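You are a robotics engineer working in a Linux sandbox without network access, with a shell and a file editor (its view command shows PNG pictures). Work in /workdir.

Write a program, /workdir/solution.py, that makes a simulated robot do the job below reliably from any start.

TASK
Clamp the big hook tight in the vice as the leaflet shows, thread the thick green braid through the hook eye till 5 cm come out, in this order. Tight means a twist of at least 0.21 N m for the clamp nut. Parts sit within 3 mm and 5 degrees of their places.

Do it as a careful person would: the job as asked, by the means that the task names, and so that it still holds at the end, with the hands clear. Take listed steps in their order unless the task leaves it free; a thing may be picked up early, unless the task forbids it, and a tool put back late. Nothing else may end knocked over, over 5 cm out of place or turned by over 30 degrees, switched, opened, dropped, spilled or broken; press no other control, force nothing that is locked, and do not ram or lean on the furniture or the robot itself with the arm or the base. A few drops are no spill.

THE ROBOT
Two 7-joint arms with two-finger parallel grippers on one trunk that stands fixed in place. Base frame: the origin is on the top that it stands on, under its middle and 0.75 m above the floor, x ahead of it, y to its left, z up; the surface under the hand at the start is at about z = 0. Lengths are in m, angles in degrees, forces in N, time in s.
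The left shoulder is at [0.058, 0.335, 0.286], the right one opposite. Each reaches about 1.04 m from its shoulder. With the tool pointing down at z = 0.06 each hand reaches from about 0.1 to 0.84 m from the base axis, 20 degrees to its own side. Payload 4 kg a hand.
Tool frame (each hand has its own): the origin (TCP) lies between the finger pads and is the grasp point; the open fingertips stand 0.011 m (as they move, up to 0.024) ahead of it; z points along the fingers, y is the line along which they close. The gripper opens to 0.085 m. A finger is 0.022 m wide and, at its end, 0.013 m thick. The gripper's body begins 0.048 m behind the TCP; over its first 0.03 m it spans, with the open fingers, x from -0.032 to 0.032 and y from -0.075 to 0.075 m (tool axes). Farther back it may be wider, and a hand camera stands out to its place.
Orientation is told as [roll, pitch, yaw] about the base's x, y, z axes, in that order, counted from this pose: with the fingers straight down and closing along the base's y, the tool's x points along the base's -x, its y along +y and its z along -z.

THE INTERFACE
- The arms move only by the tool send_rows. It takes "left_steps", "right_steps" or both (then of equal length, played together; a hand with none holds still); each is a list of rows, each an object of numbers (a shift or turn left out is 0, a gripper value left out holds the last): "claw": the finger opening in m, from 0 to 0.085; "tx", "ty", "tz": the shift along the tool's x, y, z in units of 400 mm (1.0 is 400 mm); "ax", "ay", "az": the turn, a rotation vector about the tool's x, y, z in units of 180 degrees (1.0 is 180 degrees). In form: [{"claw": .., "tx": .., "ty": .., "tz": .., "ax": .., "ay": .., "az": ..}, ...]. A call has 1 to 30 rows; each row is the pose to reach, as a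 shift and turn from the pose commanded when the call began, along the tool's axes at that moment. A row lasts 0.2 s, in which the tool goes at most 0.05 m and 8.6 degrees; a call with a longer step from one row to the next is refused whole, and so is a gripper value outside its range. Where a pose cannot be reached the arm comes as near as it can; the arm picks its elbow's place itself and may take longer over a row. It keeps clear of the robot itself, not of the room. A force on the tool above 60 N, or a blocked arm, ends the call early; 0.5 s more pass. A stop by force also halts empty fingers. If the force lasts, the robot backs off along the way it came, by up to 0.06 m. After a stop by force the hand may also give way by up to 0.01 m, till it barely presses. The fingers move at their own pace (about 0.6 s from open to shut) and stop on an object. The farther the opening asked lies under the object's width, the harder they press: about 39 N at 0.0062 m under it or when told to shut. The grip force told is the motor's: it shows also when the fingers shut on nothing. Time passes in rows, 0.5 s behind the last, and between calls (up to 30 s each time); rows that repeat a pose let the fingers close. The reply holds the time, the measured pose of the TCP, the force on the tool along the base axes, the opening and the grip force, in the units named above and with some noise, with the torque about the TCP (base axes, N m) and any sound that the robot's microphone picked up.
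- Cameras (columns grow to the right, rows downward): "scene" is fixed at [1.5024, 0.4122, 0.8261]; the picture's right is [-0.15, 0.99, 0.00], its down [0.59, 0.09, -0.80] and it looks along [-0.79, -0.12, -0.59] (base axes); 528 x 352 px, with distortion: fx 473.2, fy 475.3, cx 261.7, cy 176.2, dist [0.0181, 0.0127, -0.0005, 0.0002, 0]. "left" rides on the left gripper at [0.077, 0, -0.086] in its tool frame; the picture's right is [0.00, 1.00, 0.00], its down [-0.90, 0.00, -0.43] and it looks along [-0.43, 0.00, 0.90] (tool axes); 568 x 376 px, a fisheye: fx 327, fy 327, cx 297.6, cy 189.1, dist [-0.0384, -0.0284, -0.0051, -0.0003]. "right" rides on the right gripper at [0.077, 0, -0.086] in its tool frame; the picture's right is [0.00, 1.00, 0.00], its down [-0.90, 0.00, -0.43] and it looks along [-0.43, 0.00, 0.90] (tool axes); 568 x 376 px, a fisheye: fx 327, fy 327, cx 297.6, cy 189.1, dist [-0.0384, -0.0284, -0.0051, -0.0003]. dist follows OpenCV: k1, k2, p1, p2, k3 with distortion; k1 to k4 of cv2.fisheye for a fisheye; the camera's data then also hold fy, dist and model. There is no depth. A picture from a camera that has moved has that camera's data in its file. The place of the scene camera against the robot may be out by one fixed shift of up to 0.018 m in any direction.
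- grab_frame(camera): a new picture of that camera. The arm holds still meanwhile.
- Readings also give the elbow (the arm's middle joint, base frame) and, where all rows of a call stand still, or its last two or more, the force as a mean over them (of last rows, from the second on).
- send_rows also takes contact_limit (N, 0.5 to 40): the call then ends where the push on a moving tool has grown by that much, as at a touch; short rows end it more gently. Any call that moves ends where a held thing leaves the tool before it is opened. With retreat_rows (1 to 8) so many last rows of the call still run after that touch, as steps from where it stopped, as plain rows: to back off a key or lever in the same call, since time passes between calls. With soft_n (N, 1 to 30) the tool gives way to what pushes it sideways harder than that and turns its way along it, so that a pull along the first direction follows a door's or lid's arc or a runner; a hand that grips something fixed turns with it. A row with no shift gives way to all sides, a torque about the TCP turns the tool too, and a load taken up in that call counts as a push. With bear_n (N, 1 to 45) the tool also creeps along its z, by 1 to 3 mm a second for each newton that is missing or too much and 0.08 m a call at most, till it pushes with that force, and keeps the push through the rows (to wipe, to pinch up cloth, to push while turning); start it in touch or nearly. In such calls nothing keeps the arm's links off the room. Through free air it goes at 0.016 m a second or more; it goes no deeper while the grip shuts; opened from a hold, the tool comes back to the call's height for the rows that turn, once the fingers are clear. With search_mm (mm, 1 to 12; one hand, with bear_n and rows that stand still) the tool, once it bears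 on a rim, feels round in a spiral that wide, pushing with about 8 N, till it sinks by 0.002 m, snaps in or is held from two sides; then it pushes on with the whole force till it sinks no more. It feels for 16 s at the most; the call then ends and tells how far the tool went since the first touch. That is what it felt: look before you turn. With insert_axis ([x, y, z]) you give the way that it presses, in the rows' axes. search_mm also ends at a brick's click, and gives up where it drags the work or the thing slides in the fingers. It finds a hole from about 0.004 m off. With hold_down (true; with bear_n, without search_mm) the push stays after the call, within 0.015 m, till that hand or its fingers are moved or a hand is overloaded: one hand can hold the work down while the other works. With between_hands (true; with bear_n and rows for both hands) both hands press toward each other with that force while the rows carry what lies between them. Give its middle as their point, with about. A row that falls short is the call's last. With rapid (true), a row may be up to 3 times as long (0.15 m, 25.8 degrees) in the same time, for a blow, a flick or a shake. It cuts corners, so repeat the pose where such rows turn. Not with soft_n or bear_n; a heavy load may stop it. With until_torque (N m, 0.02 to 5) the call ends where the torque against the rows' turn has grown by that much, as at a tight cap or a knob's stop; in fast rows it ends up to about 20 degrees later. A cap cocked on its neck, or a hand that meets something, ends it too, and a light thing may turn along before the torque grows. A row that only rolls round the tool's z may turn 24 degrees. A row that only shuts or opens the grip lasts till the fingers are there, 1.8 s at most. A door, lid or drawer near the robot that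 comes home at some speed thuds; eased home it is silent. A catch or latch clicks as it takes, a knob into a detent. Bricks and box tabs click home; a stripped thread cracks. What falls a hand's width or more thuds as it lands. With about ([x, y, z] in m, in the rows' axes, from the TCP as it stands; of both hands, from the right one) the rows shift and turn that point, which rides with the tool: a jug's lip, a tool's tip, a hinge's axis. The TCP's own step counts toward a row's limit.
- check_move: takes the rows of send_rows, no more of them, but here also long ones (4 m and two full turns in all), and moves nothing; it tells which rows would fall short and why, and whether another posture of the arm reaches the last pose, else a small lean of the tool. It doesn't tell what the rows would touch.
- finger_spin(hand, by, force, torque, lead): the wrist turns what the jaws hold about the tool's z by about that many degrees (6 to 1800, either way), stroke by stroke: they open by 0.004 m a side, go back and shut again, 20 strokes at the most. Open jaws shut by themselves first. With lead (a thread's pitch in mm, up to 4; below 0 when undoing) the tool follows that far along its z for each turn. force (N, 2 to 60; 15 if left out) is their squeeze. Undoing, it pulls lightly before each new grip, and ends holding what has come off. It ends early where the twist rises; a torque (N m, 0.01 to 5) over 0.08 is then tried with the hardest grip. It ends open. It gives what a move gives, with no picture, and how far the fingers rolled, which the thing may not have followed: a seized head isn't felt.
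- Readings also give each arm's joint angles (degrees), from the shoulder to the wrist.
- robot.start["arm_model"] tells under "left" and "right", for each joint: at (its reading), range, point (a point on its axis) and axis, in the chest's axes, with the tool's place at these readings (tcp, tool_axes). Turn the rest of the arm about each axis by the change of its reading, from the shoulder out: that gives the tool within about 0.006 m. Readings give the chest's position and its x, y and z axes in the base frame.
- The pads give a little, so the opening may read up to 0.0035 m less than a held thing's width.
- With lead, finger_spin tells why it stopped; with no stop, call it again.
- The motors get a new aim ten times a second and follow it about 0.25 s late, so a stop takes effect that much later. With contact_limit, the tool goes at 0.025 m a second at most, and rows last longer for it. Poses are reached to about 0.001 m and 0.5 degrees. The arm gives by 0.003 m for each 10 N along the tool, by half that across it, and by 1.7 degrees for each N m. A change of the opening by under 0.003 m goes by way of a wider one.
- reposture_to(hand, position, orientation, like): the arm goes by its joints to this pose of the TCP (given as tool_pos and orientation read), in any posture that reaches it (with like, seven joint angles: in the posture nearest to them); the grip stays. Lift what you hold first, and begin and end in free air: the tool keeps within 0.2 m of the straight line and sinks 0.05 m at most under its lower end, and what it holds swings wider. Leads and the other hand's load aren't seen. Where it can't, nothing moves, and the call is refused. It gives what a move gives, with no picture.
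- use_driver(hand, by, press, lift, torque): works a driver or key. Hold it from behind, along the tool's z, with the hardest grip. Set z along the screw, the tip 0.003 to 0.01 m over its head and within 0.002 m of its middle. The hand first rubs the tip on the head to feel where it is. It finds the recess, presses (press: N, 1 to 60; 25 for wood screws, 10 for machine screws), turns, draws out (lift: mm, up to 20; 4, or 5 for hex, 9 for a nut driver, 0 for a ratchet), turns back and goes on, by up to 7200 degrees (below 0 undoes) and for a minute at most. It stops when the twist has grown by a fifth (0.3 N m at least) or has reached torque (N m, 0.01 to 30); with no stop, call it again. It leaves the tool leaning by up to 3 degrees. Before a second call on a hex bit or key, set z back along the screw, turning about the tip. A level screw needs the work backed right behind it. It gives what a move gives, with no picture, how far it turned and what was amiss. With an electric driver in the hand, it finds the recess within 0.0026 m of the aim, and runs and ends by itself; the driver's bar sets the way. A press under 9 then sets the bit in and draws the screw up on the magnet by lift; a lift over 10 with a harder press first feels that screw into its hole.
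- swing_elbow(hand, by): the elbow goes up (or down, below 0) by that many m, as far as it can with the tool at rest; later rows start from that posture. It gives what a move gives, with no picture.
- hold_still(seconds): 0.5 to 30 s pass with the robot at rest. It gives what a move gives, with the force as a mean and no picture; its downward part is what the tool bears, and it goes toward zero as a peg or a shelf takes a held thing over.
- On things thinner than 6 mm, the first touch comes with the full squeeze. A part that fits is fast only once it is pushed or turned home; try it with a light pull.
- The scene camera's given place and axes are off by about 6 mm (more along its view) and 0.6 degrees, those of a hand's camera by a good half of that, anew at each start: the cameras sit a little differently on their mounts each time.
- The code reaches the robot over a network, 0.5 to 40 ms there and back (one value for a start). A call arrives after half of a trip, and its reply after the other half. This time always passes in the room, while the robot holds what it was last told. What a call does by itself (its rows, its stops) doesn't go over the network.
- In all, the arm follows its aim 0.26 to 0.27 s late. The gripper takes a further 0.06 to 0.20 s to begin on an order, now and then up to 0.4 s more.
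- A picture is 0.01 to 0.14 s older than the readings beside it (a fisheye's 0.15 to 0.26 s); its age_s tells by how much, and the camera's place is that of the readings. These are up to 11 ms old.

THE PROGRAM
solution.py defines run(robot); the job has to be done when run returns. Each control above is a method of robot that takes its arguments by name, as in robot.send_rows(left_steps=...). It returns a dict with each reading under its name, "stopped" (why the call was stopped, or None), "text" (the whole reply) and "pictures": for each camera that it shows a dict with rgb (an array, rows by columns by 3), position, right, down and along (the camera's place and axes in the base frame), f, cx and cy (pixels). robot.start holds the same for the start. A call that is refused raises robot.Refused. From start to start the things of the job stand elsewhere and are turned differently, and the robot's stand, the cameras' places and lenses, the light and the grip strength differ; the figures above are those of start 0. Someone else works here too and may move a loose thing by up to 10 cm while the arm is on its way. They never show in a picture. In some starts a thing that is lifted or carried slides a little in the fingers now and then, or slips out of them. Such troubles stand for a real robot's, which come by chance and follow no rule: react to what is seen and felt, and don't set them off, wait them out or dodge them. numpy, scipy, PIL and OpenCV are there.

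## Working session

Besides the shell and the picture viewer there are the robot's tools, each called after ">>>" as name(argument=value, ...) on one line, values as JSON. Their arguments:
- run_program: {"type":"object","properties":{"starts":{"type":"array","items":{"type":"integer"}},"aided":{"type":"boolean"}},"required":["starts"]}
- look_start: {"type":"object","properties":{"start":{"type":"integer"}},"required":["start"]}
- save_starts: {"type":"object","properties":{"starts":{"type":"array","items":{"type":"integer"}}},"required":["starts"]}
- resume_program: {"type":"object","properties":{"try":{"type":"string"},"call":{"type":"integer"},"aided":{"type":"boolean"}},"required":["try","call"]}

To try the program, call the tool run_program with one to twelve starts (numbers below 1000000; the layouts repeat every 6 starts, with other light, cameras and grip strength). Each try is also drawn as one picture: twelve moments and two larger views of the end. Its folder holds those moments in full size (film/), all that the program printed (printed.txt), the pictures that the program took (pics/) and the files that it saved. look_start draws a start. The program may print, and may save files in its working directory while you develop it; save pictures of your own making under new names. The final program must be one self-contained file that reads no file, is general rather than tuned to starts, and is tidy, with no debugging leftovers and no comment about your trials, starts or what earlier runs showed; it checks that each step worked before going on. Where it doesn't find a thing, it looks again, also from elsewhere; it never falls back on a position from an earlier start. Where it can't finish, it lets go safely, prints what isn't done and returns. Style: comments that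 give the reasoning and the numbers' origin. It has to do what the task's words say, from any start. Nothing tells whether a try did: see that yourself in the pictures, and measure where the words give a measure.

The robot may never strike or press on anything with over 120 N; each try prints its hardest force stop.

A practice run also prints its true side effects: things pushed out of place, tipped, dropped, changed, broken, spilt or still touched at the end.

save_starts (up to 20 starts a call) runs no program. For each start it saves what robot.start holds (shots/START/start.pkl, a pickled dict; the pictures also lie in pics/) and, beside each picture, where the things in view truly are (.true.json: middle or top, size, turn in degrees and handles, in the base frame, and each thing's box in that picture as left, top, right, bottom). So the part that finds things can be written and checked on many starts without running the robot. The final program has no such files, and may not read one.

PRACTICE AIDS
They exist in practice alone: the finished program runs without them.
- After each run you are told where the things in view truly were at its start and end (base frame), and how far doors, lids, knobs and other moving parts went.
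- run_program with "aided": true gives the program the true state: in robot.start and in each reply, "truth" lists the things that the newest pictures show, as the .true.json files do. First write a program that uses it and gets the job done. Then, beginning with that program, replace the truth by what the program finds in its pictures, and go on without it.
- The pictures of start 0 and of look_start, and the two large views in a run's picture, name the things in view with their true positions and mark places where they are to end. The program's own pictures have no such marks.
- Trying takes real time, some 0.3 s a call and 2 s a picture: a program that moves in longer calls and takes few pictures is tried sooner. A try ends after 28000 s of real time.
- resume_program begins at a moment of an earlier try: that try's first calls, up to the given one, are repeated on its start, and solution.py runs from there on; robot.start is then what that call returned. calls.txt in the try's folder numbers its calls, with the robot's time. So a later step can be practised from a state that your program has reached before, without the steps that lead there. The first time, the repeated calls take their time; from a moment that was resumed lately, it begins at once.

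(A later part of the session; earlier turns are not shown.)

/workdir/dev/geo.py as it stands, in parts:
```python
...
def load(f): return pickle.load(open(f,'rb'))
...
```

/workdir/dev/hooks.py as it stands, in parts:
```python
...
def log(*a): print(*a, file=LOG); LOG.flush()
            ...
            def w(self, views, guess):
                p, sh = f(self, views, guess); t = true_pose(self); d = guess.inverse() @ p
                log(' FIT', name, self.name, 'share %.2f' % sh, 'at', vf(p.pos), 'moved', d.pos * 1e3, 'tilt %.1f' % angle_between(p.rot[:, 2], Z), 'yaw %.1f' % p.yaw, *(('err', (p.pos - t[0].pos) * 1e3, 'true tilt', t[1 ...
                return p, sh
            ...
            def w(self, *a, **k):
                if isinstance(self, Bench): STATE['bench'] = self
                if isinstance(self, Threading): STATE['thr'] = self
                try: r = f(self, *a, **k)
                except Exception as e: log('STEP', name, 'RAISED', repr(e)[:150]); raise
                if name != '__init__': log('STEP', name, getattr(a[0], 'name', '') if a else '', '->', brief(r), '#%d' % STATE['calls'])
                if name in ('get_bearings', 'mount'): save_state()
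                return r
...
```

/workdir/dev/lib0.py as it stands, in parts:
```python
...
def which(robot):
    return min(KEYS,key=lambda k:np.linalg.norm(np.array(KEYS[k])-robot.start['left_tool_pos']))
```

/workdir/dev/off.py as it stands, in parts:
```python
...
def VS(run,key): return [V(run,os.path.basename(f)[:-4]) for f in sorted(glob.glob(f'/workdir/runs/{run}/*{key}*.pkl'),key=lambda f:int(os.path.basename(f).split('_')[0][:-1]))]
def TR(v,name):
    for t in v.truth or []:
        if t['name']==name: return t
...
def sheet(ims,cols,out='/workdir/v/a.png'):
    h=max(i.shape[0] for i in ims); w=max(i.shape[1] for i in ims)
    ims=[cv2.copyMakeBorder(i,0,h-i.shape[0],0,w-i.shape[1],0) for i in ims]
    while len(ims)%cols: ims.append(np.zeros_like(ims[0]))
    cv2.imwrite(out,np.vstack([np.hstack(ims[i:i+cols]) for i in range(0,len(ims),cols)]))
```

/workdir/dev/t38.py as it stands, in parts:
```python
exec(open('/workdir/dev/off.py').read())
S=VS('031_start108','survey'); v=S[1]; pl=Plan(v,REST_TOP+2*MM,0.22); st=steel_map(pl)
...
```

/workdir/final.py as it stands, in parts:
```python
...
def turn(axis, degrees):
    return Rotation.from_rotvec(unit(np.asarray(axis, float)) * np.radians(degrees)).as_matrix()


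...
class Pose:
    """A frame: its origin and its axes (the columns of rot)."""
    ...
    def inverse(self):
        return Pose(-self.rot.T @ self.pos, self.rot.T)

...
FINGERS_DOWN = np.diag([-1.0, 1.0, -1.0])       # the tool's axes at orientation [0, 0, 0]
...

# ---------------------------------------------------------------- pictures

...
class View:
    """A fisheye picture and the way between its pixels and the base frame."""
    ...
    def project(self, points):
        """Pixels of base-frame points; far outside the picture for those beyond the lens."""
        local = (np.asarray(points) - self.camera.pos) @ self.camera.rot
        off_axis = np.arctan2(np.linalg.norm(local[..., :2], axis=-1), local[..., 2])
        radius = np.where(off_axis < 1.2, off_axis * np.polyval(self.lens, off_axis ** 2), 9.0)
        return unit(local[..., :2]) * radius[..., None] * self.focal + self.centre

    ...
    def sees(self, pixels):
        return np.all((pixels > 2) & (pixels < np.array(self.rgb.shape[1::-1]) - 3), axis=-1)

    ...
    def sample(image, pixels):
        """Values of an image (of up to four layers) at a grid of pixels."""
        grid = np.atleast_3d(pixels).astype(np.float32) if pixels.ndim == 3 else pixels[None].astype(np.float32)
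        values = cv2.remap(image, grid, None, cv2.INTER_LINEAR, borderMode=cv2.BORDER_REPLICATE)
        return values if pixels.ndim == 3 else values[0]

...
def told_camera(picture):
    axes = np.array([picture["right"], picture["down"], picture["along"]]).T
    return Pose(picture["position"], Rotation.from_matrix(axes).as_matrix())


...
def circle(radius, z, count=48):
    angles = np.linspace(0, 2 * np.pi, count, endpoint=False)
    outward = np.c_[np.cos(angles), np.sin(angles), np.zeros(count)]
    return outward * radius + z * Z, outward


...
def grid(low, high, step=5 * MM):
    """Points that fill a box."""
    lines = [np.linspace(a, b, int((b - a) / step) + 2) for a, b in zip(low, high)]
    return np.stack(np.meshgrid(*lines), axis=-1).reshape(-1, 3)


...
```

```bash
cd /workdir; cat > dev/t39.py <<'E'
exec(open('/workdir/dev/off.py').read())
np.set_printoptions(precision=0,suppress=True,linewidth=200)
S={int(f.split('/')[-2]):pickle.load(open(f,'rb')) for f in glob.glob('/workdir/shots/*/start.pkl')}
L=np.array([np.r_[k,np.array(s['left_tool_pos'])*1e3,s['left_orientation'],s['left_joint angles']] for k,s in sorted(S.items())])
R=np.array([np.r_[k,np.array(s['right_tool_pos'])*1e3,s['right_orientation'],s['right_joint angles']] for k,s in sorted(S.items())])
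print(L.min(0),L.max(0),R.min(0),R.max(0),sep='\n')
print(L[np.argsort(-L[:,7])[:10]])
T={}
for k in sorted(S):
    import json
    t=json.load(open(f'/workdir/shots/{k}/pics/000_scene.true.json'))
    t=t if isinstance(t,list) else t.get('things',t)
    T[k]={x['name']:x for x in t}
print(T[200].keys())
for n in T[200]:
    c=np.array([np.r_[np.array(T[k][n].get('centre') or T[k][n].get('top'))*1e3,T[k][n].get('yaw',0) or 0] for k in T if n in T[k]]); print(n,len(c),c.min(0),c.max(0))
ks=sorted(S)[-60:]
ims=[cv2.resize(np.asarray(S[k]['pictures']['left']['rgb'],np.uint8)[:,:,::-1],None,fx=1/3,fy=1/3,interpolation=cv2.INTER_AREA) for k in ks]
for i,k in zip(ims,ks): cv2.putText(i,str(k),(2,12),0,0.45,(0,255,255),1)
sheet(ims,8)
E
python3 dev/t39.py
```

```text
[   0.  360.  374.  258.   -0.   -0.   -0.  -22.  -39.   20.   75.  -23.   69. -160.]
[259. 522. 612. 367.   0.   0.   0. 108.  31.  74. 102.  37.  90. 142.]
[  0. 371. -16. 238.   0.  -0.  -0.  43.  18.  -3.  66.  -3.  69. 129.]
[259. 376.  63. 368.   0.   0.   0.  52.  29.   6.  86.   1.  91. 136.]
[[ 113.  395.  374.  314.    0.   -0.    0.  108.  -39.   74.  102.   37.   90.  142.]
 [ 108.  449.  438.  366.    0.   -0.    0.   34.   22.   74.   83.  -21.   90. -141.]
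 [ 223.  432.  455.  298.    0.    0.    0.   29.   19.   65.   96.  -18.   77. -141.]
 [ 228.  439.  446.  319.    0.   -0.    0.   28.   17.   60.   92.  -15.   80. -146.]
 [ 201.  412.  472.  359.    0.   -0.    0.   27.   14.   63.   88.  -12.   86. -143.]
 [ 242.  418.  467.  300.    0.    0.    0.   27.   17.   63.   97.  -15.   76. -141.]
 [ 221.  451.  436.  273.    0.    0.    0.   26.   21.   57.   97.  -18.   73. -145.]
 [ 209.  449.  438.  288.    0.    0.    0.   26.   20.   57.   95.  -17.   75. -146.]
 [ 252.  420.  466.  278.    0.   -0.    0.   24.   17.   59.  100.  -16.   72. -141.]
 [   3.  442.  445.  348.    0.    0.    0.   24.   16.   55.   87.  -13.   84. -149.]]
dict_keys(['big hook', 'clamp disc', 'clamp nut', 'thick green braid', 'hook eye', 'vice leaflet', 'tying vice', 'kitchen scale', 'lid', 'rubber stamp', 'kitchen scale tare button', 'batch card', 'ink pad', 'hook box lid', 'hook box'])
big hook 74 [657. 254.  23.  40.] [677. 288.  23.  45.]
clamp disc 74 [742. 334.  15.  40.] [761. 368.  15.  45.]
clamp nut 74 [792. 383.  19.  40.] [812. 417.  19.  45.]
thick green braid 74 [627. 364.  12.   0.] [646. 397.  12.   0.]
hook eye 74 [704. 272.  23.  40.] [723. 306.  23.  45.]
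vice leaflet 74 [222. 162. 133.  38.] [246. 184. 133.  48.]
tying vice 73 [495. 177.  53.  45.] [495. 177.  53.  45.]
kitchen scale 74 [417. 445.   9.  45.] [417. 445.   9.  45.]
lid 74 [279. 633.  59.  45.] [279. 633.  59.  45.]
rubber stamp 74 [431. 629.  39. 135.] [431. 629.  39. 135.]
kitchen scale tare button 74 [517. 423.  19.   0.] [517. 424.  19.   0.]
batch card 74 [527. 566.   0.  45.] [601. 647.   0.  49.]
ink pad 63 [453. 742.   8.  45.] [453. 742.   8.  45.]
hook box lid 22 [124. 510.  29.   0.] [124. 510.  29.   0.]
hook box 6 [124. 510.  13.  69.] [124. 510.  13.  69.]
```

View /workdir/v/a.png

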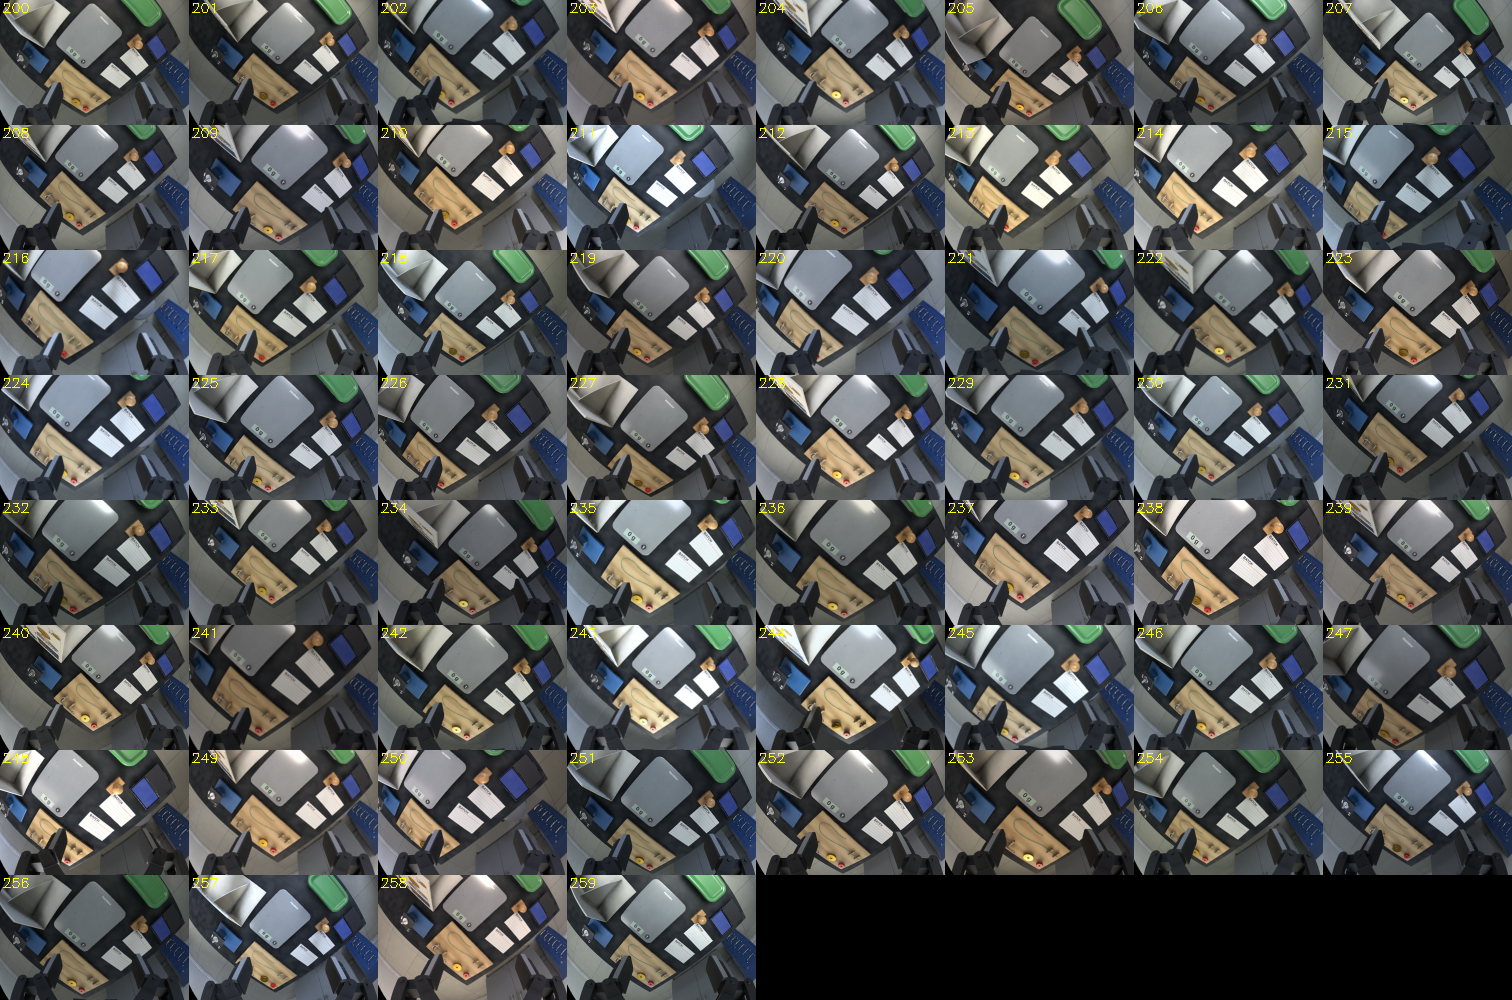

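```bash
cd /workdir; cat > dev/t40.py <<'E'
exec(open('/workdir/dev/off.py').read())
import json
np.set_printoptions(precision=2,suppress=True,linewidth=200)
def SV(k,side='left'):
    s=pickle.load(open(f'/workdir/shots/{k}/start.pkl','rb')); p=s['pictures'][side]
    tool=Pose(s[side+'_tool_pos'],Rotation.from_euler('xyz',s[side+'_orientation'],degrees=True).as_matrix()@FINGERS_DOWN)
    v=View(p,tool,tool.inverse()@told_camera(p)); v.name=str(k)
    t=json.load(open(f'/workdir/shots/{k}/pics/000_scene.true.json')); v.truth=t if isinstance(t,list) else t.get('things',t)
    return v
KS=sorted(int(f.split('/')[-2]) for f in glob.glob('/workdir/shots/*/start.pkl'))
def col(v,P):
    px=v.project(P); px=px[v.sees(px)]
    if len(px)<3: return np.full(3,np.nan)
    c=np.log(np.median(v.sample(v.smooth,px),axis=0)+8); return np.array([c[0]-c[1],c[1]-c[2],np.exp(c.mean())-8])
def greyworld(v):
    l=np.log(v.smooth[::3,::3].reshape(-1,3)+8); l=l[(l.min(1)>np.log(8+25))&(l.max(1)<np.log(8+240))]; c=np.c_[l[:,0]-l[:,1],l[:,1]-l[:,2]]; m=np.zeros(2)
    for g in (0.3,0.15,0.15): m=np.median(c[np.linalg.norm(c-m,axis=1)<g],axis=0)
    return m
if __name__=='__main__':
  rows={}
  for k in KS:
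    v=SV(k); h=TR(v,'big hook'); H=Pose(h['centre'],turn(Z,h['yaw'])); vice=Pose([0.462,0.145,0],turn(Z,45))
    d={'wood':col(v,H(grid([0.0,0.05,-0.014],[0.12,0.11,-0.014],0.01))),'scale':col(v,np.array(TR(v,'kitchen scale')['centre'])+grid([-0.04,-0.04,0.009],[0.04,0.04,0.009],0.01)),
       'table':col(v,vice(grid([0.125,0.0,0],[0.145,0.1,0],0.01))),'vice':col(v,vice(grid([0.07,-0.03,0.012],[0.1,0.03,0.012],0.01))),
       'nut':col(v,np.array(TR(v,'clamp nut')['centre'])+circle(0.009,0.009)[0]),'disc':col(v,np.array(TR(v,'clamp disc')['centre'])+circle(0.013,0.006)[0]),'grey':np.r_[greyworld(v),0]}
    for n in d: rows.setdefault(n,[]).append(d[n])
  for n in rows:
    a=np.array(rows[n]); print(n,'min',np.nanmin(a,0),'med',np.nanmedian(a,0),'max',np.nanmax(a,0),'sd',np.nanstd(a,0))
  for ref in ('scale','table','grey'):
    for n in ('wood','vice','table','scale'):
        a=np.array(rows[n])-np.array(rows[ref]); print(n,'-',ref,'med',np.nanmedian(a,0)[:2],'sd',np.nanstd(a,0)[:2],'min',np.nanmin(a,0)[:2],'max',np.nanmax(a,0)[:2])
  a=np.array(rows['scale']); w=np.array(rows['wood']); o=np.argsort(a[:,0]+a[:,1])
  for i in list(o[:8])+list(o[-6:]): print(KS[i],a[i],w[i])
  o=np.argsort(w[:,2]); print('dark',[(KS[i],int(w[i,2])) for i in o[:6]],'bright',[(KS[i],int(w[i,2])) for i in o[-6:]])
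  o=np.argsort(a[:,0]-a[:,1]); print('green',[(KS[i],round(a[i,1]-a[i,0],2)) for i in o[:5]],'magenta',[(KS[i],round(a[i,1]-a[i,0],2)) for i in o[-5:]])
E
python3 dev/t40.py
```

```text
wood min [-0.09 -0.07 81.27] med [  0.12   0.25 136.96] max [  0.2    0.34 200.59] sd [ 0.06  0.07 24.52]
scale min [ -0.12  -0.11 101.9 ] med [ -0.04  -0.03 138.4 ] max [  0.03   0.04 188.76] sd [ 0.03  0.04 19.27]
table min [-0.16 -0.18 24.34] med [-0.07 -0.08 36.59] max [ 0.03  0.06 52.59] sd [0.04 0.04 6.74]
vice min [-0.58 -0.48 61.25] med [-0.37 -0.35 87.32] max [ -0.22  -0.27 122.33] sd [ 0.08  0.04 14.74]
nut min [-0.11 -0.14 32.61] med [  0.54   0.07 116.09] max [  1.18   0.23 212.6 ] sd [ 0.27  0.07 39.22]
disc min [-0.14 -0.18 21.26] med [  0.16   0.74 112.3 ] max [  0.28   1.   247.42] sd [ 0.11  0.38 57.83]
grey min [-0.12 -0.11  0.  ] med [-0.04 -0.03  0.  ] max [0.04 0.04 0.  ] sd [0.03 0.03 0.  ]
wood - scale med [0.17 0.29] sd [0.05 0.06] min [-0.03 -0.01] max [0.2  0.33]
vice - scale med [-0.33 -0.33] sd [0.06 0.03] min [-0.49 -0.38] max [-0.22 -0.25]
table - scale med [-0.03 -0.04] sd [0.02 0.02] min [-0.07 -0.08] max [0.05 0.04]
scale - scale med [0. 0.] sd [0. 0.] min [0. 0.] max [0. 0.]
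wood - table med [0.2  0.33] sd [0.05 0.06] min [0.02 0.04] max [0.25 0.4 ]
vice - table med [-0.3  -0.28] sd [0.06 0.03] min [-0.43 -0.39] max [-0.2  -0.21]
table - table med [0. 0.] sd [0. 0.] min [0. 0.] max [0. 0.]
scale - table med [0.03 0.04] sd [0.02 0.02] min [-0.05 -0.04] max [0.07 0.08]
wood - grey med [0.17 0.29] sd [0.05 0.06] min [-0.03 -0.01] max [0.19 0.34]
vice - grey med [-0.33 -0.33] sd [0.06 0.02] min [-0.49 -0.38] max [-0.23 -0.26]
table - grey med [-0.03 -0.04] sd [0.02 0.02] min [-0.07 -0.08] max [0.04 0.04]
scale - grey med [-0.  0.] sd [0.   0.01] min [-0.02 -0.02] max [0.01 0.01]
215 [ -0.12  -0.08 141.74] [ -0.07   0.25 125.12]
211 [ -0.1   -0.1  188.73] [  0.05   0.16 192.06]
224 [ -0.09  -0.11 160.68] [  0.08   0.15 170.63]
255 [ -0.09  -0.11 136.49] [  0.11   0.21 120.94]
221 [ -0.11  -0.09 134.44] [  0.09   0.22 110.21]
6 [ -0.1   -0.09 148.42] [  0.09   0.18 167.69]
257 [ -0.08  -0.1  157.98] [  0.11   0.22 160.12]
216 [ -0.08  -0.1  159.54] [  0.08   0.19 146.87]
205 [  0.01   0.01 119.28] [  0.18   0.31 131.54]
213 [ -0.02   0.04 172.61] [  0.18   0.33 172.57]
210 [  0.01   0.02 157.23] [  0.19   0.34 154.8 ]
249 [  0.02   0.01 155.77] [  0.19   0.29 155.47]
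258 [  0.03   0.   144.66] [  0.2    0.3  150.91]
253 [  0.01   0.03 117.89] [  0.19   0.33 130.28]
dark [(248, 81), (247, 88), (11, 92), (232, 96), (241, 103), (226, 104)] bright [(213, 172), (244, 173), (214, 178), (235, 179), (211, 192), (243, 200)]
green [(232, np.float32(0.06)), (213, np.float32(0.06)), (254, np.float32(0.06)), (242, np.float32(0.05)), (217, np.float32(0.05))] magenta [(239, np.float32(-0.03)), (258, np.float32(-0.03)), (209, np.float32(-0.03)), (203, np.float32(-0.03)), (250, np.float32(-0.04))]
```

```bash
cd /workdir; cat > dev/t41.py <<'E'
exec(open('/workdir/dev/t40.py').read().split("if __name__")[0])
for run in ['031_start108','031_start110','030_start103','031_start116']:
    A=VS(run,'l_'); print(run)
    for key in ('locate','calibrate','survey','pick','put','inspect','find_eye','measure','end_through'):
        g=np.array([np.r_[greyworld(v),np.median(v.rgb)/100] for v in A if key in v.name]); print('  ',key,len(g),np.median(g,0),g.std(0))
    g=np.array([greyworld(v) for v in VS(run,'r_')]); print('   right',g[:8].round(2).tolist(),g[-1])
print(greyworld(SV(108)),greyworld(SV(108,'right')))
d=np.array([greyworld(SV(k))-greyworld(SV(k,'right')) for k in KS]); print(d.mean(0),d.std(0))
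print(np.array([greyworld(SV(k,'right')) for k in KS]).std(0))
E
python3 dev/t41.py; cat dev/t36.py | head -40; cat dev/t37.py | head -40
```

```text
031_start108
   locate 1 [-0.07 -0.08  0.73] [0. 0. 0.]
   calibrate 7 [-0.07 -0.08  0.49] [0.01 0.02 0.07]
   survey 12 [-0.07 -0.08  0.76] [0.   0.01 0.16]
   pick 0 nan nan
   put 0 nan nan
   inspect 0 nan nan
   find_eye 0 nan nan
   measure 0 nan nan
   end_through 0 nan nan
   right [[-0.05000000074505806, -0.07000000029802322], [-0.03999999910593033, -0.03999999910593033], [-0.03999999910593033, -0.05000000074505806], [-0.05000000074505806, -0.07000000029802322], [-0.05000000074505806, -0.07000000029802322], [-0.05999999865889549, -0.07999999821186066], [-0.05000000074505806, -0.05000000074505806]] [-0.05 -0.05]
031_start110
   locate 1 [0.04 0.02 0.8 ] [0. 0. 0.]
   calibrate 7 [0.04 0.01 0.44] [0.01 0.02 0.06]
   survey 10 [0.05 0.03 0.93] [0.01 0.01 0.06]
   pick 10 [0.05 0.04 0.79] [0.01 0.03 0.1 ]
   put 3 [0.03 0.01 0.39] [0.01 0.01 0.13]
   inspect 18 [0.04 0.01 0.46] [0.01 0.01 0.04]
   find_eye 3 [0.03 0.01 0.46] [0.   0.   0.01]
   measure 1 [0.04 0.01 0.69] [0. 0. 0.]
   end_through 3 [0.03 0.01 0.47] [0.   0.01 0.05]
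   right [[-0.019999999552965164, -0.019999999552965164], [0.0, 0.03999999910593033], [0.0, 0.029999999329447746], [-0.019999999552965164, -0.009999999776482582], [-0.029999999329447746, -0.019999999552965164], [-0.029999999329447746, -0.029999999329447746], [-0.009999999776482582, 0.009999999776482582], [-0.029999999329447746, -0.019999999552965164]] [-0.03 -0.02]
030_start103
   locate 1 [-0.01 -0.05  0.72] [0. 0. 0.]
   calibrate 7 [-0.02 -0.07  0.53] [0.01 0.01 0.08]
   survey 8 [-0.01 -0.06  0.81] [0.   0.   0.05]
   pick 8 [-0.01 -0.04  0.78] [0.   0.02 0.06]
   put 3 [-0.02 -0.07  0.48] [0.01 0.02 0.09]
   inspect 12 [-0.02 -0.06  0.51] [0.   0.01 0.04]
   find_eye 3 [-0.02 -0.06  0.51] [0.   0.01 0.03]
   measure 1 [-0.01 -0.06  0.71] [0. 0. 0.]
   end_through 3 [-0.02 -0.06  0.57] [0.01 0.01 0.04]
   right [[-0.009999999776482582, -0.019999999552965164], [0.0, 0.019999999552965164], [0.0, 0.029999999329447746], [-0.0, -0.009999999776482582], [-0.0, -0.009999999776482582], [-0.009999999776482582, -0.019999999552965164], [0.0, 0.019999999552965164], [-0.019999999552965164, -0.029999999329447746]] [-0.02 -0.03]
031_start116
   locate 1 [0.05 0.02 0.85] [0. 0. 0.]
   calibrate 7 [0.05 0.01 0.57] [0.01 0.02 0.13]
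   survey 8 [0.05 0.02 1.12] [0.   0.   0.08]
   pick 8 [0.07 0.05 1.13] [0.01 0.02 0.07]
   put 3 [ 0.04 -0.    0.55] [0.01 0.01 0.03]
   inspect 12 [0.05 0.01 0.6 ] [0.01 0.01 0.05]
   find_eye 3 [0.05 0.01 0.6 ] [0.   0.01 0.05]
   measure 1 [0.05 0.01 0.89] [0. 0. 0.]
   end_through 3 [0.05 0.01 0.69] [0.01 0.01 0.07]
   right [[-0.019999999552965164, -0.03999999910593033], [0.009999999776482582, 0.019999999552965164], [0.009999999776482582, 0.029999999329447746], [-0.019999999552965164, -0.019999999552965164], [-0.019999999552965164, -0.029999999329447746], [-0.019999999552965164, -0.03999999910593033], [-0.009999999776482582, -0.009999999776482582], [-0.019999999552965164, -0.029999999329447746]] [-0.02 -0.03]
[-0.07 -0.07] [-0.04 -0.03]
[-0.02 -0.05] [0.04 0.04]
[0.03 0.05]
exec(open('/workdir/dev/off.py').read())
for run in ('028_start25','028_start26','028_start29','028_start30','028_start33','028_start34','027_start33','027_start26'):
    vs=[v for v in VS(run,'l_') if 'survey' in v.name or 'pick' in v.name]; seen=set(); last=None
    for a,b in zip(vs[0::2],vs[1::2]):
        t=TR(b,'big hook'); kind=b.name.split('_')[-1]
        if not t or t['centre'][2]>0.05: continue
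        c=np.array(t['centre']); key=(tuple((c*200).round()),kind)
        if key in seen: continue
        if kind=='survey':
            r=[HOOK.fit_lying([a,b],g) for g in HOOK.guesses(b)]
            if not r: continue
            p,s=max(r,key=lambda x:x[1]); last=p
        elif last and np.linalg.norm((b.tool.pos-c)[:2])<0.045: p,s=HOOK.fit_lying([a,b],last)
        else: continue
        seen.add(key); print(b.name,'tilt',t['tilt'],'share %.2f slant %.0f'%(s,p.slant),(p([0.0323,-0.0005,0])-c)*1e3)
exec(open('/workdir/dev/off.py').read())
for d in sorted(glob.glob('/workdir/runs/01[45]_*')+glob.glob('/workdir/runs/021_*')):
    run=os.path.basename(d); S=VS(run,'survey') or VS(run,'search'); P=VS(run,'pick'); out=[]
    if len(S)<6 or not S[1].truth: continue
    for k,part in enumerate((HOOK,DISC,NUT)):
        a,b=S[2*k:2*k+2]; t=TR(b,part.name); r=[part.fit_lying([a,b],g) for g in part.guesses(b)]
        if not r or not t: out.append('none'); continue
        p,s=max(r,key=lambda x:x[1]); q,u=part.fit_lying(P[2*k:2*k+2],p); m=np.array([0.0323,-0.0005,0]) if part is HOOK else part.height/2*Z
        out.append('%.2f/%.0f %.2f/%.0f e%.1f'%(s,p.slant,u,q.slant,np.linalg.norm(q(m)-t['centre'])*1e3))
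    print(run,' | '.join(out))
numpy/_core/fromnumeric.py:3860: RuntimeWarning: Mean of empty slice.
  return _methods._mean(a, axis=axis, dtype=dtype,
numpy/_core/_methods.py:144: RuntimeWarning: invalid value encountered in scalar divide
  ret = ret.dtype.type(ret / rcount)
numpy/_core/_methods.py:222: RuntimeWarning: Degrees of freedom <= 0 for slice
  ret = _var(a, axis=axis, dtype=dtype, out=out, ddof=ddof,
numpy/_core/_methods.py:180: RuntimeWarning: invalid value encountered in divide
  arrmean = um.true_divide(arrmean, div, out=arrmean,
numpy/_core/_methods.py:214: RuntimeWarning: invalid value encountered in scalar divide
  ret = ret.dtype.type(ret / rcount)
```

```bash
cd /workdir; cp -r parts parts_031; ls runs/031_start108/pics | head -5; cat dev/base.py; cat dev/x6.py | head -30; cat dev/chk.py; df -h /workdir | tail -1; nproc
```

```text
000_left.json
000_left.png
000_right.json
000_right.png
000_scene.json

import glob, os
def load_bench(robot):
    """Bench with the calibration of an earlier run on this start."""
    tag = os.path.basename(os.getcwd()).split('_', 1)[1].split('_')[0]
    for f in sorted(glob.glob('/workdir/runs/*_%s/state.pkl' % tag), reverse=True):
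        if f[14:17] >= '015' and 'MOUNT' in open(f.replace('state.pkl', 'log.txt')).read() and (s := pickle.load(open(f, 'rb')))['obstacles'] is not None: break
    else: raise SystemError('no state for ' + os.getcwd())
    log('state from', f)
    robot.start.setdefault('arm_model', s['model'])
    if 'left' not in (robot.start.get('pictures') or {}) or 'right' not in robot.start['pictures']:
        robot.start['pictures'] = {k: dict(right=X, down=Y, along=Z, position=Z) for k in ('left', 'right')}
    b = Bench(robot); b.left.mount, b.right.mount = (Pose(*m) for m in s['mounts']); b.vice = Pose(*s['vice']); b.leaflet = b.vice(grid([-0.3, 0, 0], [0.07, 0, 0.3], 0.01) @ turn(X, -35).T + 0.07 * Y)
    return b
def _run(robot):
    """Clamping with a drop of every part at a random place of its first carry."""
    b = load_bench(robot); c = Clamping(b); L = b.left; rnd = random.Random(START + 1000 * SEED)
    b.right.rise(0.07); b.right.move(RIGHT_REST); L.rise(0.06); L.move(b.vice @ Pose([0.3, 0.05, 0.3], facing(180)))
    _search = Clamping.search
    def search(self, part):
        try: return _search(self, part)
        finally:
            t = STATE['truth'].get(part.name); print('|', t and (vf(t['centre']).round().astype(int).tolist(), t['tilt']), end='')
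    Clamping.search = search
    for part in (HOOK, DISC, NUT):
        PLAN[(part.name.split()[-1], 'carry')] = [rnd.uniform(0.15, 0.8)]
        print(part.name, end=' ')
        try: c.mount(part); print(' MOUNTED')
        except Trouble as e:
            print(' FAILED', e)
            if b.taken_from: b.put_back()
    b.clear_hands()
SEED = 1
exec(open('/workdir/dev/off.py').read())
import re
ims=[]
for d in sorted(glob.glob('/workdir/runs/%s_*'%sys.argv[1])):
    run=os.path.basename(d); L=open(d+'/log.txt').read().split('\n')
    T=[re.search(r'T \[(.*?)\]',l).group(1).split()[2] for l in L if ' resists ' in l and l.startswith('  #')]
    E=[l for l in L if 'STEP end_through_eye' in l]; n=lambda k:sum(l.startswith('STEP '+k) for l in L)
    print(run,'twist',T[-4:],len(T),'|',E[-1][24:70] if E else None,'| picks',n('pick'),'feeds',n('feed'),'pinch',n('pinch'),'stub',n('measure_stub'),'short',sum('reach' in l or 'short' in l for l in L))
    V_=VS(run,'end_through_eye')
    if V_: v=V_[-1]; ims.append(marks(v,v.eye([[0,0,0],[0,-0.05,-0.07],[0,0.04,-0.05]]),pad=45,size=400))
sheet(ims,3)
/dev/vda        252G  4.5G   77G   6% /
2
```

>>> save_starts(starts=[260,261,262,263,264,265,266,267,268,269,270,271,272,273,274,275,276,277,278,279])

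```text
shots/260: start.pkl, pics/000_scene.true.json, pics/000_right.true.json, pics/000_left.true.json
shots/261: start.pkl, pics/000_scene.true.json, pics/000_right.true.json, pics/000_left.true.json
shots/262: start.pkl, pics/000_scene.true.json, pics/000_right.true.json, pics/000_left.true.json
shots/263: start.pkl, pics/000_scene.true.json, pics/000_right.true.json, pics/000_left.true.json
shots/264: start.pkl, pics/000_scene.true.json, pics/000_right.true.json, pics/000_left.true.json
shots/265: start.pkl, pics/000_scene.true.json, pics/000_right.true.json, pics/000_left.true.json
shots/266: start.pkl, pics/000_scene.true.json, pics/000_right.true.json, pics/000_left.true.json
shots/267: start.pkl, pics/000_scene.true.json, pics/000_right.true.json, pics/000_left.true.json
shots/268: start.pkl, pics/000_scene.true.json, pics/000_right.true.json, pics/000_left.true.json
shots/269: start.pkl, pics/000_scene.true.json, pics/000_right.true.json, pics/000_left.true.json
shots/270: start.pkl, pics/000_scene.true.json, pics/000_right.true.json, pics/000_left.true.json
shots/271: start.pkl, pics/000_scene.true.json, pics/000_right.true.json, pics/000_left.true.json
shots/272: start.pkl, pics/000_scene.true.json, pics/000_right.true.json, pics/000_left.true.json
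shots/273: start.pkl, pics/000_scene.true.json, pics/000_right.true.json, pics/000_left.true.json
shots/274: start.pkl, pics/000_scene.true.json, pics/000_right.true.json, pics/000_left.true.json
shots/275: start.pkl, pics/000_scene.true.json, pics/000_right.true.json, pics/000_left.true.json
shots/276: start.pkl, pics/000_scene.true.json, pics/000_right.true.json, pics/000_left.true.json
shots/277: start.pkl, pics/000_scene.true.json, pics/000_right.true.json, pics/000_left.true.json
shots/278: start.pkl, pics/000_scene.true.json, pics/000_right.true.json, pics/000_left.true.json
shots/279: start.pkl, pics/000_scene.true.json, pics/000_right.true.json, pics/000_left.true.json
```

>>> save_starts(starts=[280,281,282,283,284,285,286,287,288,289,290,291,292,293,294,295,296,297,298,299])

```text
shots/280: start.pkl, pics/000_scene.true.json, pics/000_right.true.json, pics/000_left.true.json
shots/281: start.pkl, pics/000_scene.true.json, pics/000_right.true.json, pics/000_left.true.json
shots/282: start.pkl, pics/000_scene.true.json, pics/000_right.true.json, pics/000_left.true.json
shots/283: start.pkl, pics/000_scene.true.json, pics/000_right.true.json, pics/000_left.true.json
shots/284: start.pkl, pics/000_scene.true.json, pics/000_right.true.json, pics/000_left.true.json
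shots/285: start.pkl, pics/000_scene.true.json, pics/000_right.true.json, pics/000_left.true.json
shots/286: start.pkl, pics/000_scene.true.json, pics/000_right.true.json, pics/000_left.true.json
shots/287: start.pkl, pics/000_scene.true.json, pics/000_right.true.json, pics/000_left.true.json
shots/288: start.pkl, pics/000_scene.true.json, pics/000_right.true.json, pics/000_left.true.json
shots/289: start.pkl, pics/000_scene.true.json, pics/000_right.true.json, pics/000_left.true.json
shots/290: start.pkl, pics/000_scene.true.json, pics/000_right.true.json, pics/000_left.true.json
shots/291: start.pkl, pics/000_scene.true.json, pics/000_right.true.json, pics/000_left.true.json
shots/292: start.pkl, pics/000_scene.true.json, pics/000_right.true.json, pics/000_left.true.json
shots/293: start.pkl, pics/000_scene.true.json, pics/000_right.true.json, pics/000_left.true.json
shots/294: start.pkl, pics/000_scene.true.json, pics/000_right.true.json, pics/000_left.true.json
shots/295: start.pkl, pics/000_scene.true.json, pics/000_right.true.json, pics/000_left.true.json
shots/296: start.pkl, pics/000_scene.true.json, pics/000_right.true.json, pics/000_left.true.json
shots/297: start.pkl, pics/000_scene.true.json, pics/000_right.true.json, pics/000_left.true.json
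shots/298: start.pkl, pics/000_scene.true.json, pics/000_right.true.json, pics/000_left.true.json
shots/299: start.pkl, pics/000_scene.true.json, pics/000_right.true.json, pics/000_left.true.json
```

>>> save_starts(starts=[300,301,302,303,304,305,306,307,308,309,310,311,312,313,314,315,316,317,318,319])

```text
shots/300: start.pkl, pics/000_scene.true.json, pics/000_right.true.json, pics/000_left.true.json
shots/301: start.pkl, pics/000_scene.true.json, pics/000_right.true.json, pics/000_left.true.json
shots/302: start.pkl, pics/000_scene.true.json, pics/000_right.true.json, pics/000_left.true.json
shots/303: start.pkl, pics/000_scene.true.json, pics/000_right.true.json, pics/000_left.true.json
shots/304: start.pkl, pics/000_scene.true.json, pics/000_right.true.json, pics/000_left.true.json
shots/305: start.pkl, pics/000_scene.true.json, pics/000_right.true.json, pics/000_left.true.json
shots/306: start.pkl, pics/000_scene.true.json, pics/000_right.true.json, pics/000_left.true.json
shots/307: start.pkl, pics/000_scene.true.json, pics/000_right.true.json, pics/000_left.true.json
shots/308: start.pkl, pics/000_scene.true.json, pics/000_right.true.json, pics/000_left.true.json
shots/309: start.pkl, pics/000_scene.true.json, pics/000_right.true.json, pics/000_left.true.json
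shots/310: start.pkl, pics/000_scene.true.json, pics/000_right.true.json, pics/000_left.true.json
shots/311: start.pkl, pics/000_scene.true.json, pics/000_right.true.json, pics/000_left.true.json
shots/312: start.pkl, pics/000_scene.true.json, pics/000_right.true.json, pics/000_left.true.json
shots/313: start.pkl, pics/000_scene.true.json, pics/000_right.true.json, pics/000_left.true.json
shots/314: start.pkl, pics/000_scene.true.json, pics/000_right.true.json, pics/000_left.true.json
shots/315: start.pkl, pics/000_scene.true.json, pics/000_right.true.json, pics/000_left.true.json
shots/316: start.pkl, pics/000_scene.true.json, pics/000_right.true.json, pics/000_left.true.json
shots/317: start.pkl, pics/000_scene.true.json, pics/000_right.true.json, pics/000_left.true.json
shots/318: start.pkl, pics/000_scene.true.json, pics/000_right.true.json, pics/000_left.true.json
shots/319: start.pkl, pics/000_scene.true.json, pics/000_right.true.json, pics/000_left.true.json
```

>>> save_starts(starts=[320,321,322,323,324,325,326,327,328,329,330,331,332,333,334,335,336,337,338,339])

```text
shots/320: start.pkl, pics/000_scene.true.json, pics/000_right.true.json, pics/000_left.true.json
shots/321: start.pkl, pics/000_scene.true.json, pics/000_right.true.json, pics/000_left.true.json
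shots/322: start.pkl, pics/000_scene.true.json, pics/000_right.true.json, pics/000_left.true.json
shots/323: start.pkl, pics/000_scene.true.json, pics/000_right.true.json, pics/000_left.true.json
shots/324: start.pkl, pics/000_scene.true.json, pics/000_right.true.json, pics/000_left.true.json
shots/325: start.pkl, pics/000_scene.true.json, pics/000_right.true.json, pics/000_left.true.json
shots/326: start.pkl, pics/000_scene.true.json, pics/000_right.true.json, pics/000_left.true.json
shots/327: start.pkl, pics/000_scene.true.json, pics/000_right.true.json, pics/000_left.true.json
shots/328: start.pkl, pics/000_scene.true.json, pics/000_right.true.json, pics/000_left.true.json
shots/329: start.pkl, pics/000_scene.true.json, pics/000_right.true.json, pics/000_left.true.json
shots/330: start.pkl, pics/000_scene.true.json, pics/000_right.true.json, pics/000_left.true.json
shots/331: start.pkl, pics/000_scene.true.json, pics/000_right.true.json, pics/000_left.true.json
shots/332: start.pkl, pics/000_scene.true.json, pics/000_right.true.json, pics/000_left.true.json
shots/333: start.pkl, pics/000_scene.true.json, pics/000_right.true.json, pics/000_left.true.json
shots/334: start.pkl, pics/000_scene.true.json, pics/000_right.true.json, pics/000_left.true.json
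shots/335: start.pkl, pics/000_scene.true.json, pics/000_right.true.json, pics/000_left.true.json
shots/336: start.pkl, pics/000_scene.true.json, pics/000_right.true.json, pics/000_left.true.json
shots/337: start.pkl, pics/000_scene.true.json, pics/000_right.true.json, pics/000_left.true.json
shots/338: start.pkl, pics/000_scene.true.json, pics/000_right.true.json, pics/000_left.true.json
shots/339: start.pkl, pics/000_scene.true.json, pics/000_right.true.json, pics/000_left.true.json
```

>>> save_starts(starts=[340,341,342,343,344,345,346,347,348,349,350,351,352,353,354,355,356,357,358,359])

```text
shots/340: start.pkl, pics/000_scene.true.json, pics/000_right.true.json, pics/000_left.true.json
shots/341: start.pkl, pics/000_scene.true.json, pics/000_right.true.json, pics/000_left.true.json
shots/342: start.pkl, pics/000_scene.true.json, pics/000_right.true.json, pics/000_left.true.json
shots/343: start.pkl, pics/000_scene.true.json, pics/000_right.true.json, pics/000_left.true.json
shots/344: start.pkl, pics/000_scene.true.json, pics/000_right.true.json, pics/000_left.true.json
shots/345: start.pkl, pics/000_scene.true.json, pics/000_right.true.json, pics/000_left.true.json
shots/346: start.pkl, pics/000_scene.true.json, pics/000_right.true.json, pics/000_left.true.json
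shots/347: start.pkl, pics/000_scene.true.json, pics/000_right.true.json, pics/000_left.true.json
shots/348: start.pkl, pics/000_scene.true.json, pics/000_right.true.json, pics/000_left.true.json
shots/349: start.pkl, pics/000_scene.true.json, pics/000_right.true.json, pics/000_left.true.json
shots/350: start.pkl, pics/000_scene.true.json, pics/000_right.true.json, pics/000_left.true.json
shots/351: start.pkl, pics/000_scene.true.json, pics/000_right.true.json, pics/000_left.true.json
shots/352: start.pkl, pics/000_scene.true.json, pics/000_right.true.json, pics/000_left.true.json
shots/353: start.pkl, pics/000_scene.true.json, pics/000_right.true.json, pics/000_left.true.json
shots/354: start.pkl, pics/000_scene.true.json, pics/000_right.true.json, pics/000_left.true.json
shots/355: start.pkl, pics/000_scene.true.json, pics/000_right.true.json, pics/000_left.true.json
shots/356: start.pkl, pics/000_scene.true.json, pics/000_right.true.json, pics/000_left.true.json
shots/357: start.pkl, pics/000_scene.true.json, pics/000_right.true.json, pics/000_left.true.json
shots/358: start.pkl, pics/000_scene.true.json, pics/000_right.true.json, pics/000_left.true.json
shots/359: start.pkl, pics/000_scene.true.json, pics/000_right.true.json, pics/000_left.true.json
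```

```bash
cd /workdir; python3 dev/t39.py | head -10; python3 dev/t40.py | tail -17
```

```text
[   0.  360.  374.  258.   -0.   -0.   -0.  -29.  -39.   13.   75.  -27.   69. -160.]
[359. 531. 615. 368.   0.   0.   0. 108.  36.  74. 102.  37.  94. 144.]
[  0. 371. -18. 238.   0.  -0.  -0.  42.  18.  -5.  66.  -3.  69. 128.]
[359. 376.  63. 368.   0.   0.   0.  54.  29.   8.  87.   2.  91. 136.]
[[ 113.  395.  374.  314.    0.   -0.    0.  108.  -39.   74.  102.   37.   90.  142.]
 [ 297.  391.  378.  341.    0.   -0.    0.  107.  -37.   72.   98.   35.   94.  144.]
 [ 344.  396.  435.  306.   -0.    0.    0.   35.   10.   63.  101.   -9.   75. -150.]
 [ 108.  449.  438.  366.    0.   -0.    0.   34.   22.   74.   83.  -21.   90. -141.]
 [ 302.  448.  438.  300.   -0.   -0.    0.   30.   21.   64.   93.  -19.   78. -143.]
 [ 223.  432.  455.  298.    0.    0.    0.   29.   19.   65.   96.  -18.   77. -141.]
scale - grey med [-0.  0.] sd [0.   0.01] min [-0.02 -0.02] max [0.01 0.01]
284 [ -0.18  -0.13 152.87] [ -0.     0.17 140.72]
336 [ -0.12  -0.09 163.78] [  0.06   0.2  174.43]
215 [ -0.12  -0.08 141.74] [ -0.07   0.25 125.12]
211 [ -0.1   -0.1  188.73] [  0.05   0.16 192.06]
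224 [ -0.09  -0.11 160.68] [  0.08   0.15 170.63]
255 [ -0.09  -0.11 136.49] [  0.11   0.21 120.94]
221 [ -0.11  -0.09 134.44] [  0.09   0.22 110.21]
6 [ -0.1   -0.09 148.42] [  0.09   0.18 167.69]
332 [  0.04   0.03 130.89] [  0.01   0.13 102.34]
317 [  0.02   0.06 150.45] [  0.03   0.05 122.09]
345 [  0.06   0.04 134.15] [  0.23   0.28 105.43]
285 [  0.06   0.05 132.45] [  0.25   0.3  115.93]
271 [  0.07   0.07 119.96] [ 0.06  0.15 68.55]
304 [  0.05   0.09 175.04] [  0.19   0.35 194.73]
dark [(268, 67), (271, 68), (248, 81), (247, 88), (326, 90), (11, 92)] bright [(337, 202), (340, 206), (290, 207), (323, 208), (328, 228), (341, 237)]
green [(323, np.float32(0.08)), (357, np.float32(0.07)), (344, np.float32(0.07)), (232, np.float32(0.06)), (213, np.float32(0.06))] magenta [(330, np.float32(-0.03)), (203, np.float32(-0.03)), (306, np.float32(-0.04)), (250, np.float32(-0.04)), (270, np.float32(-0.05))]
```

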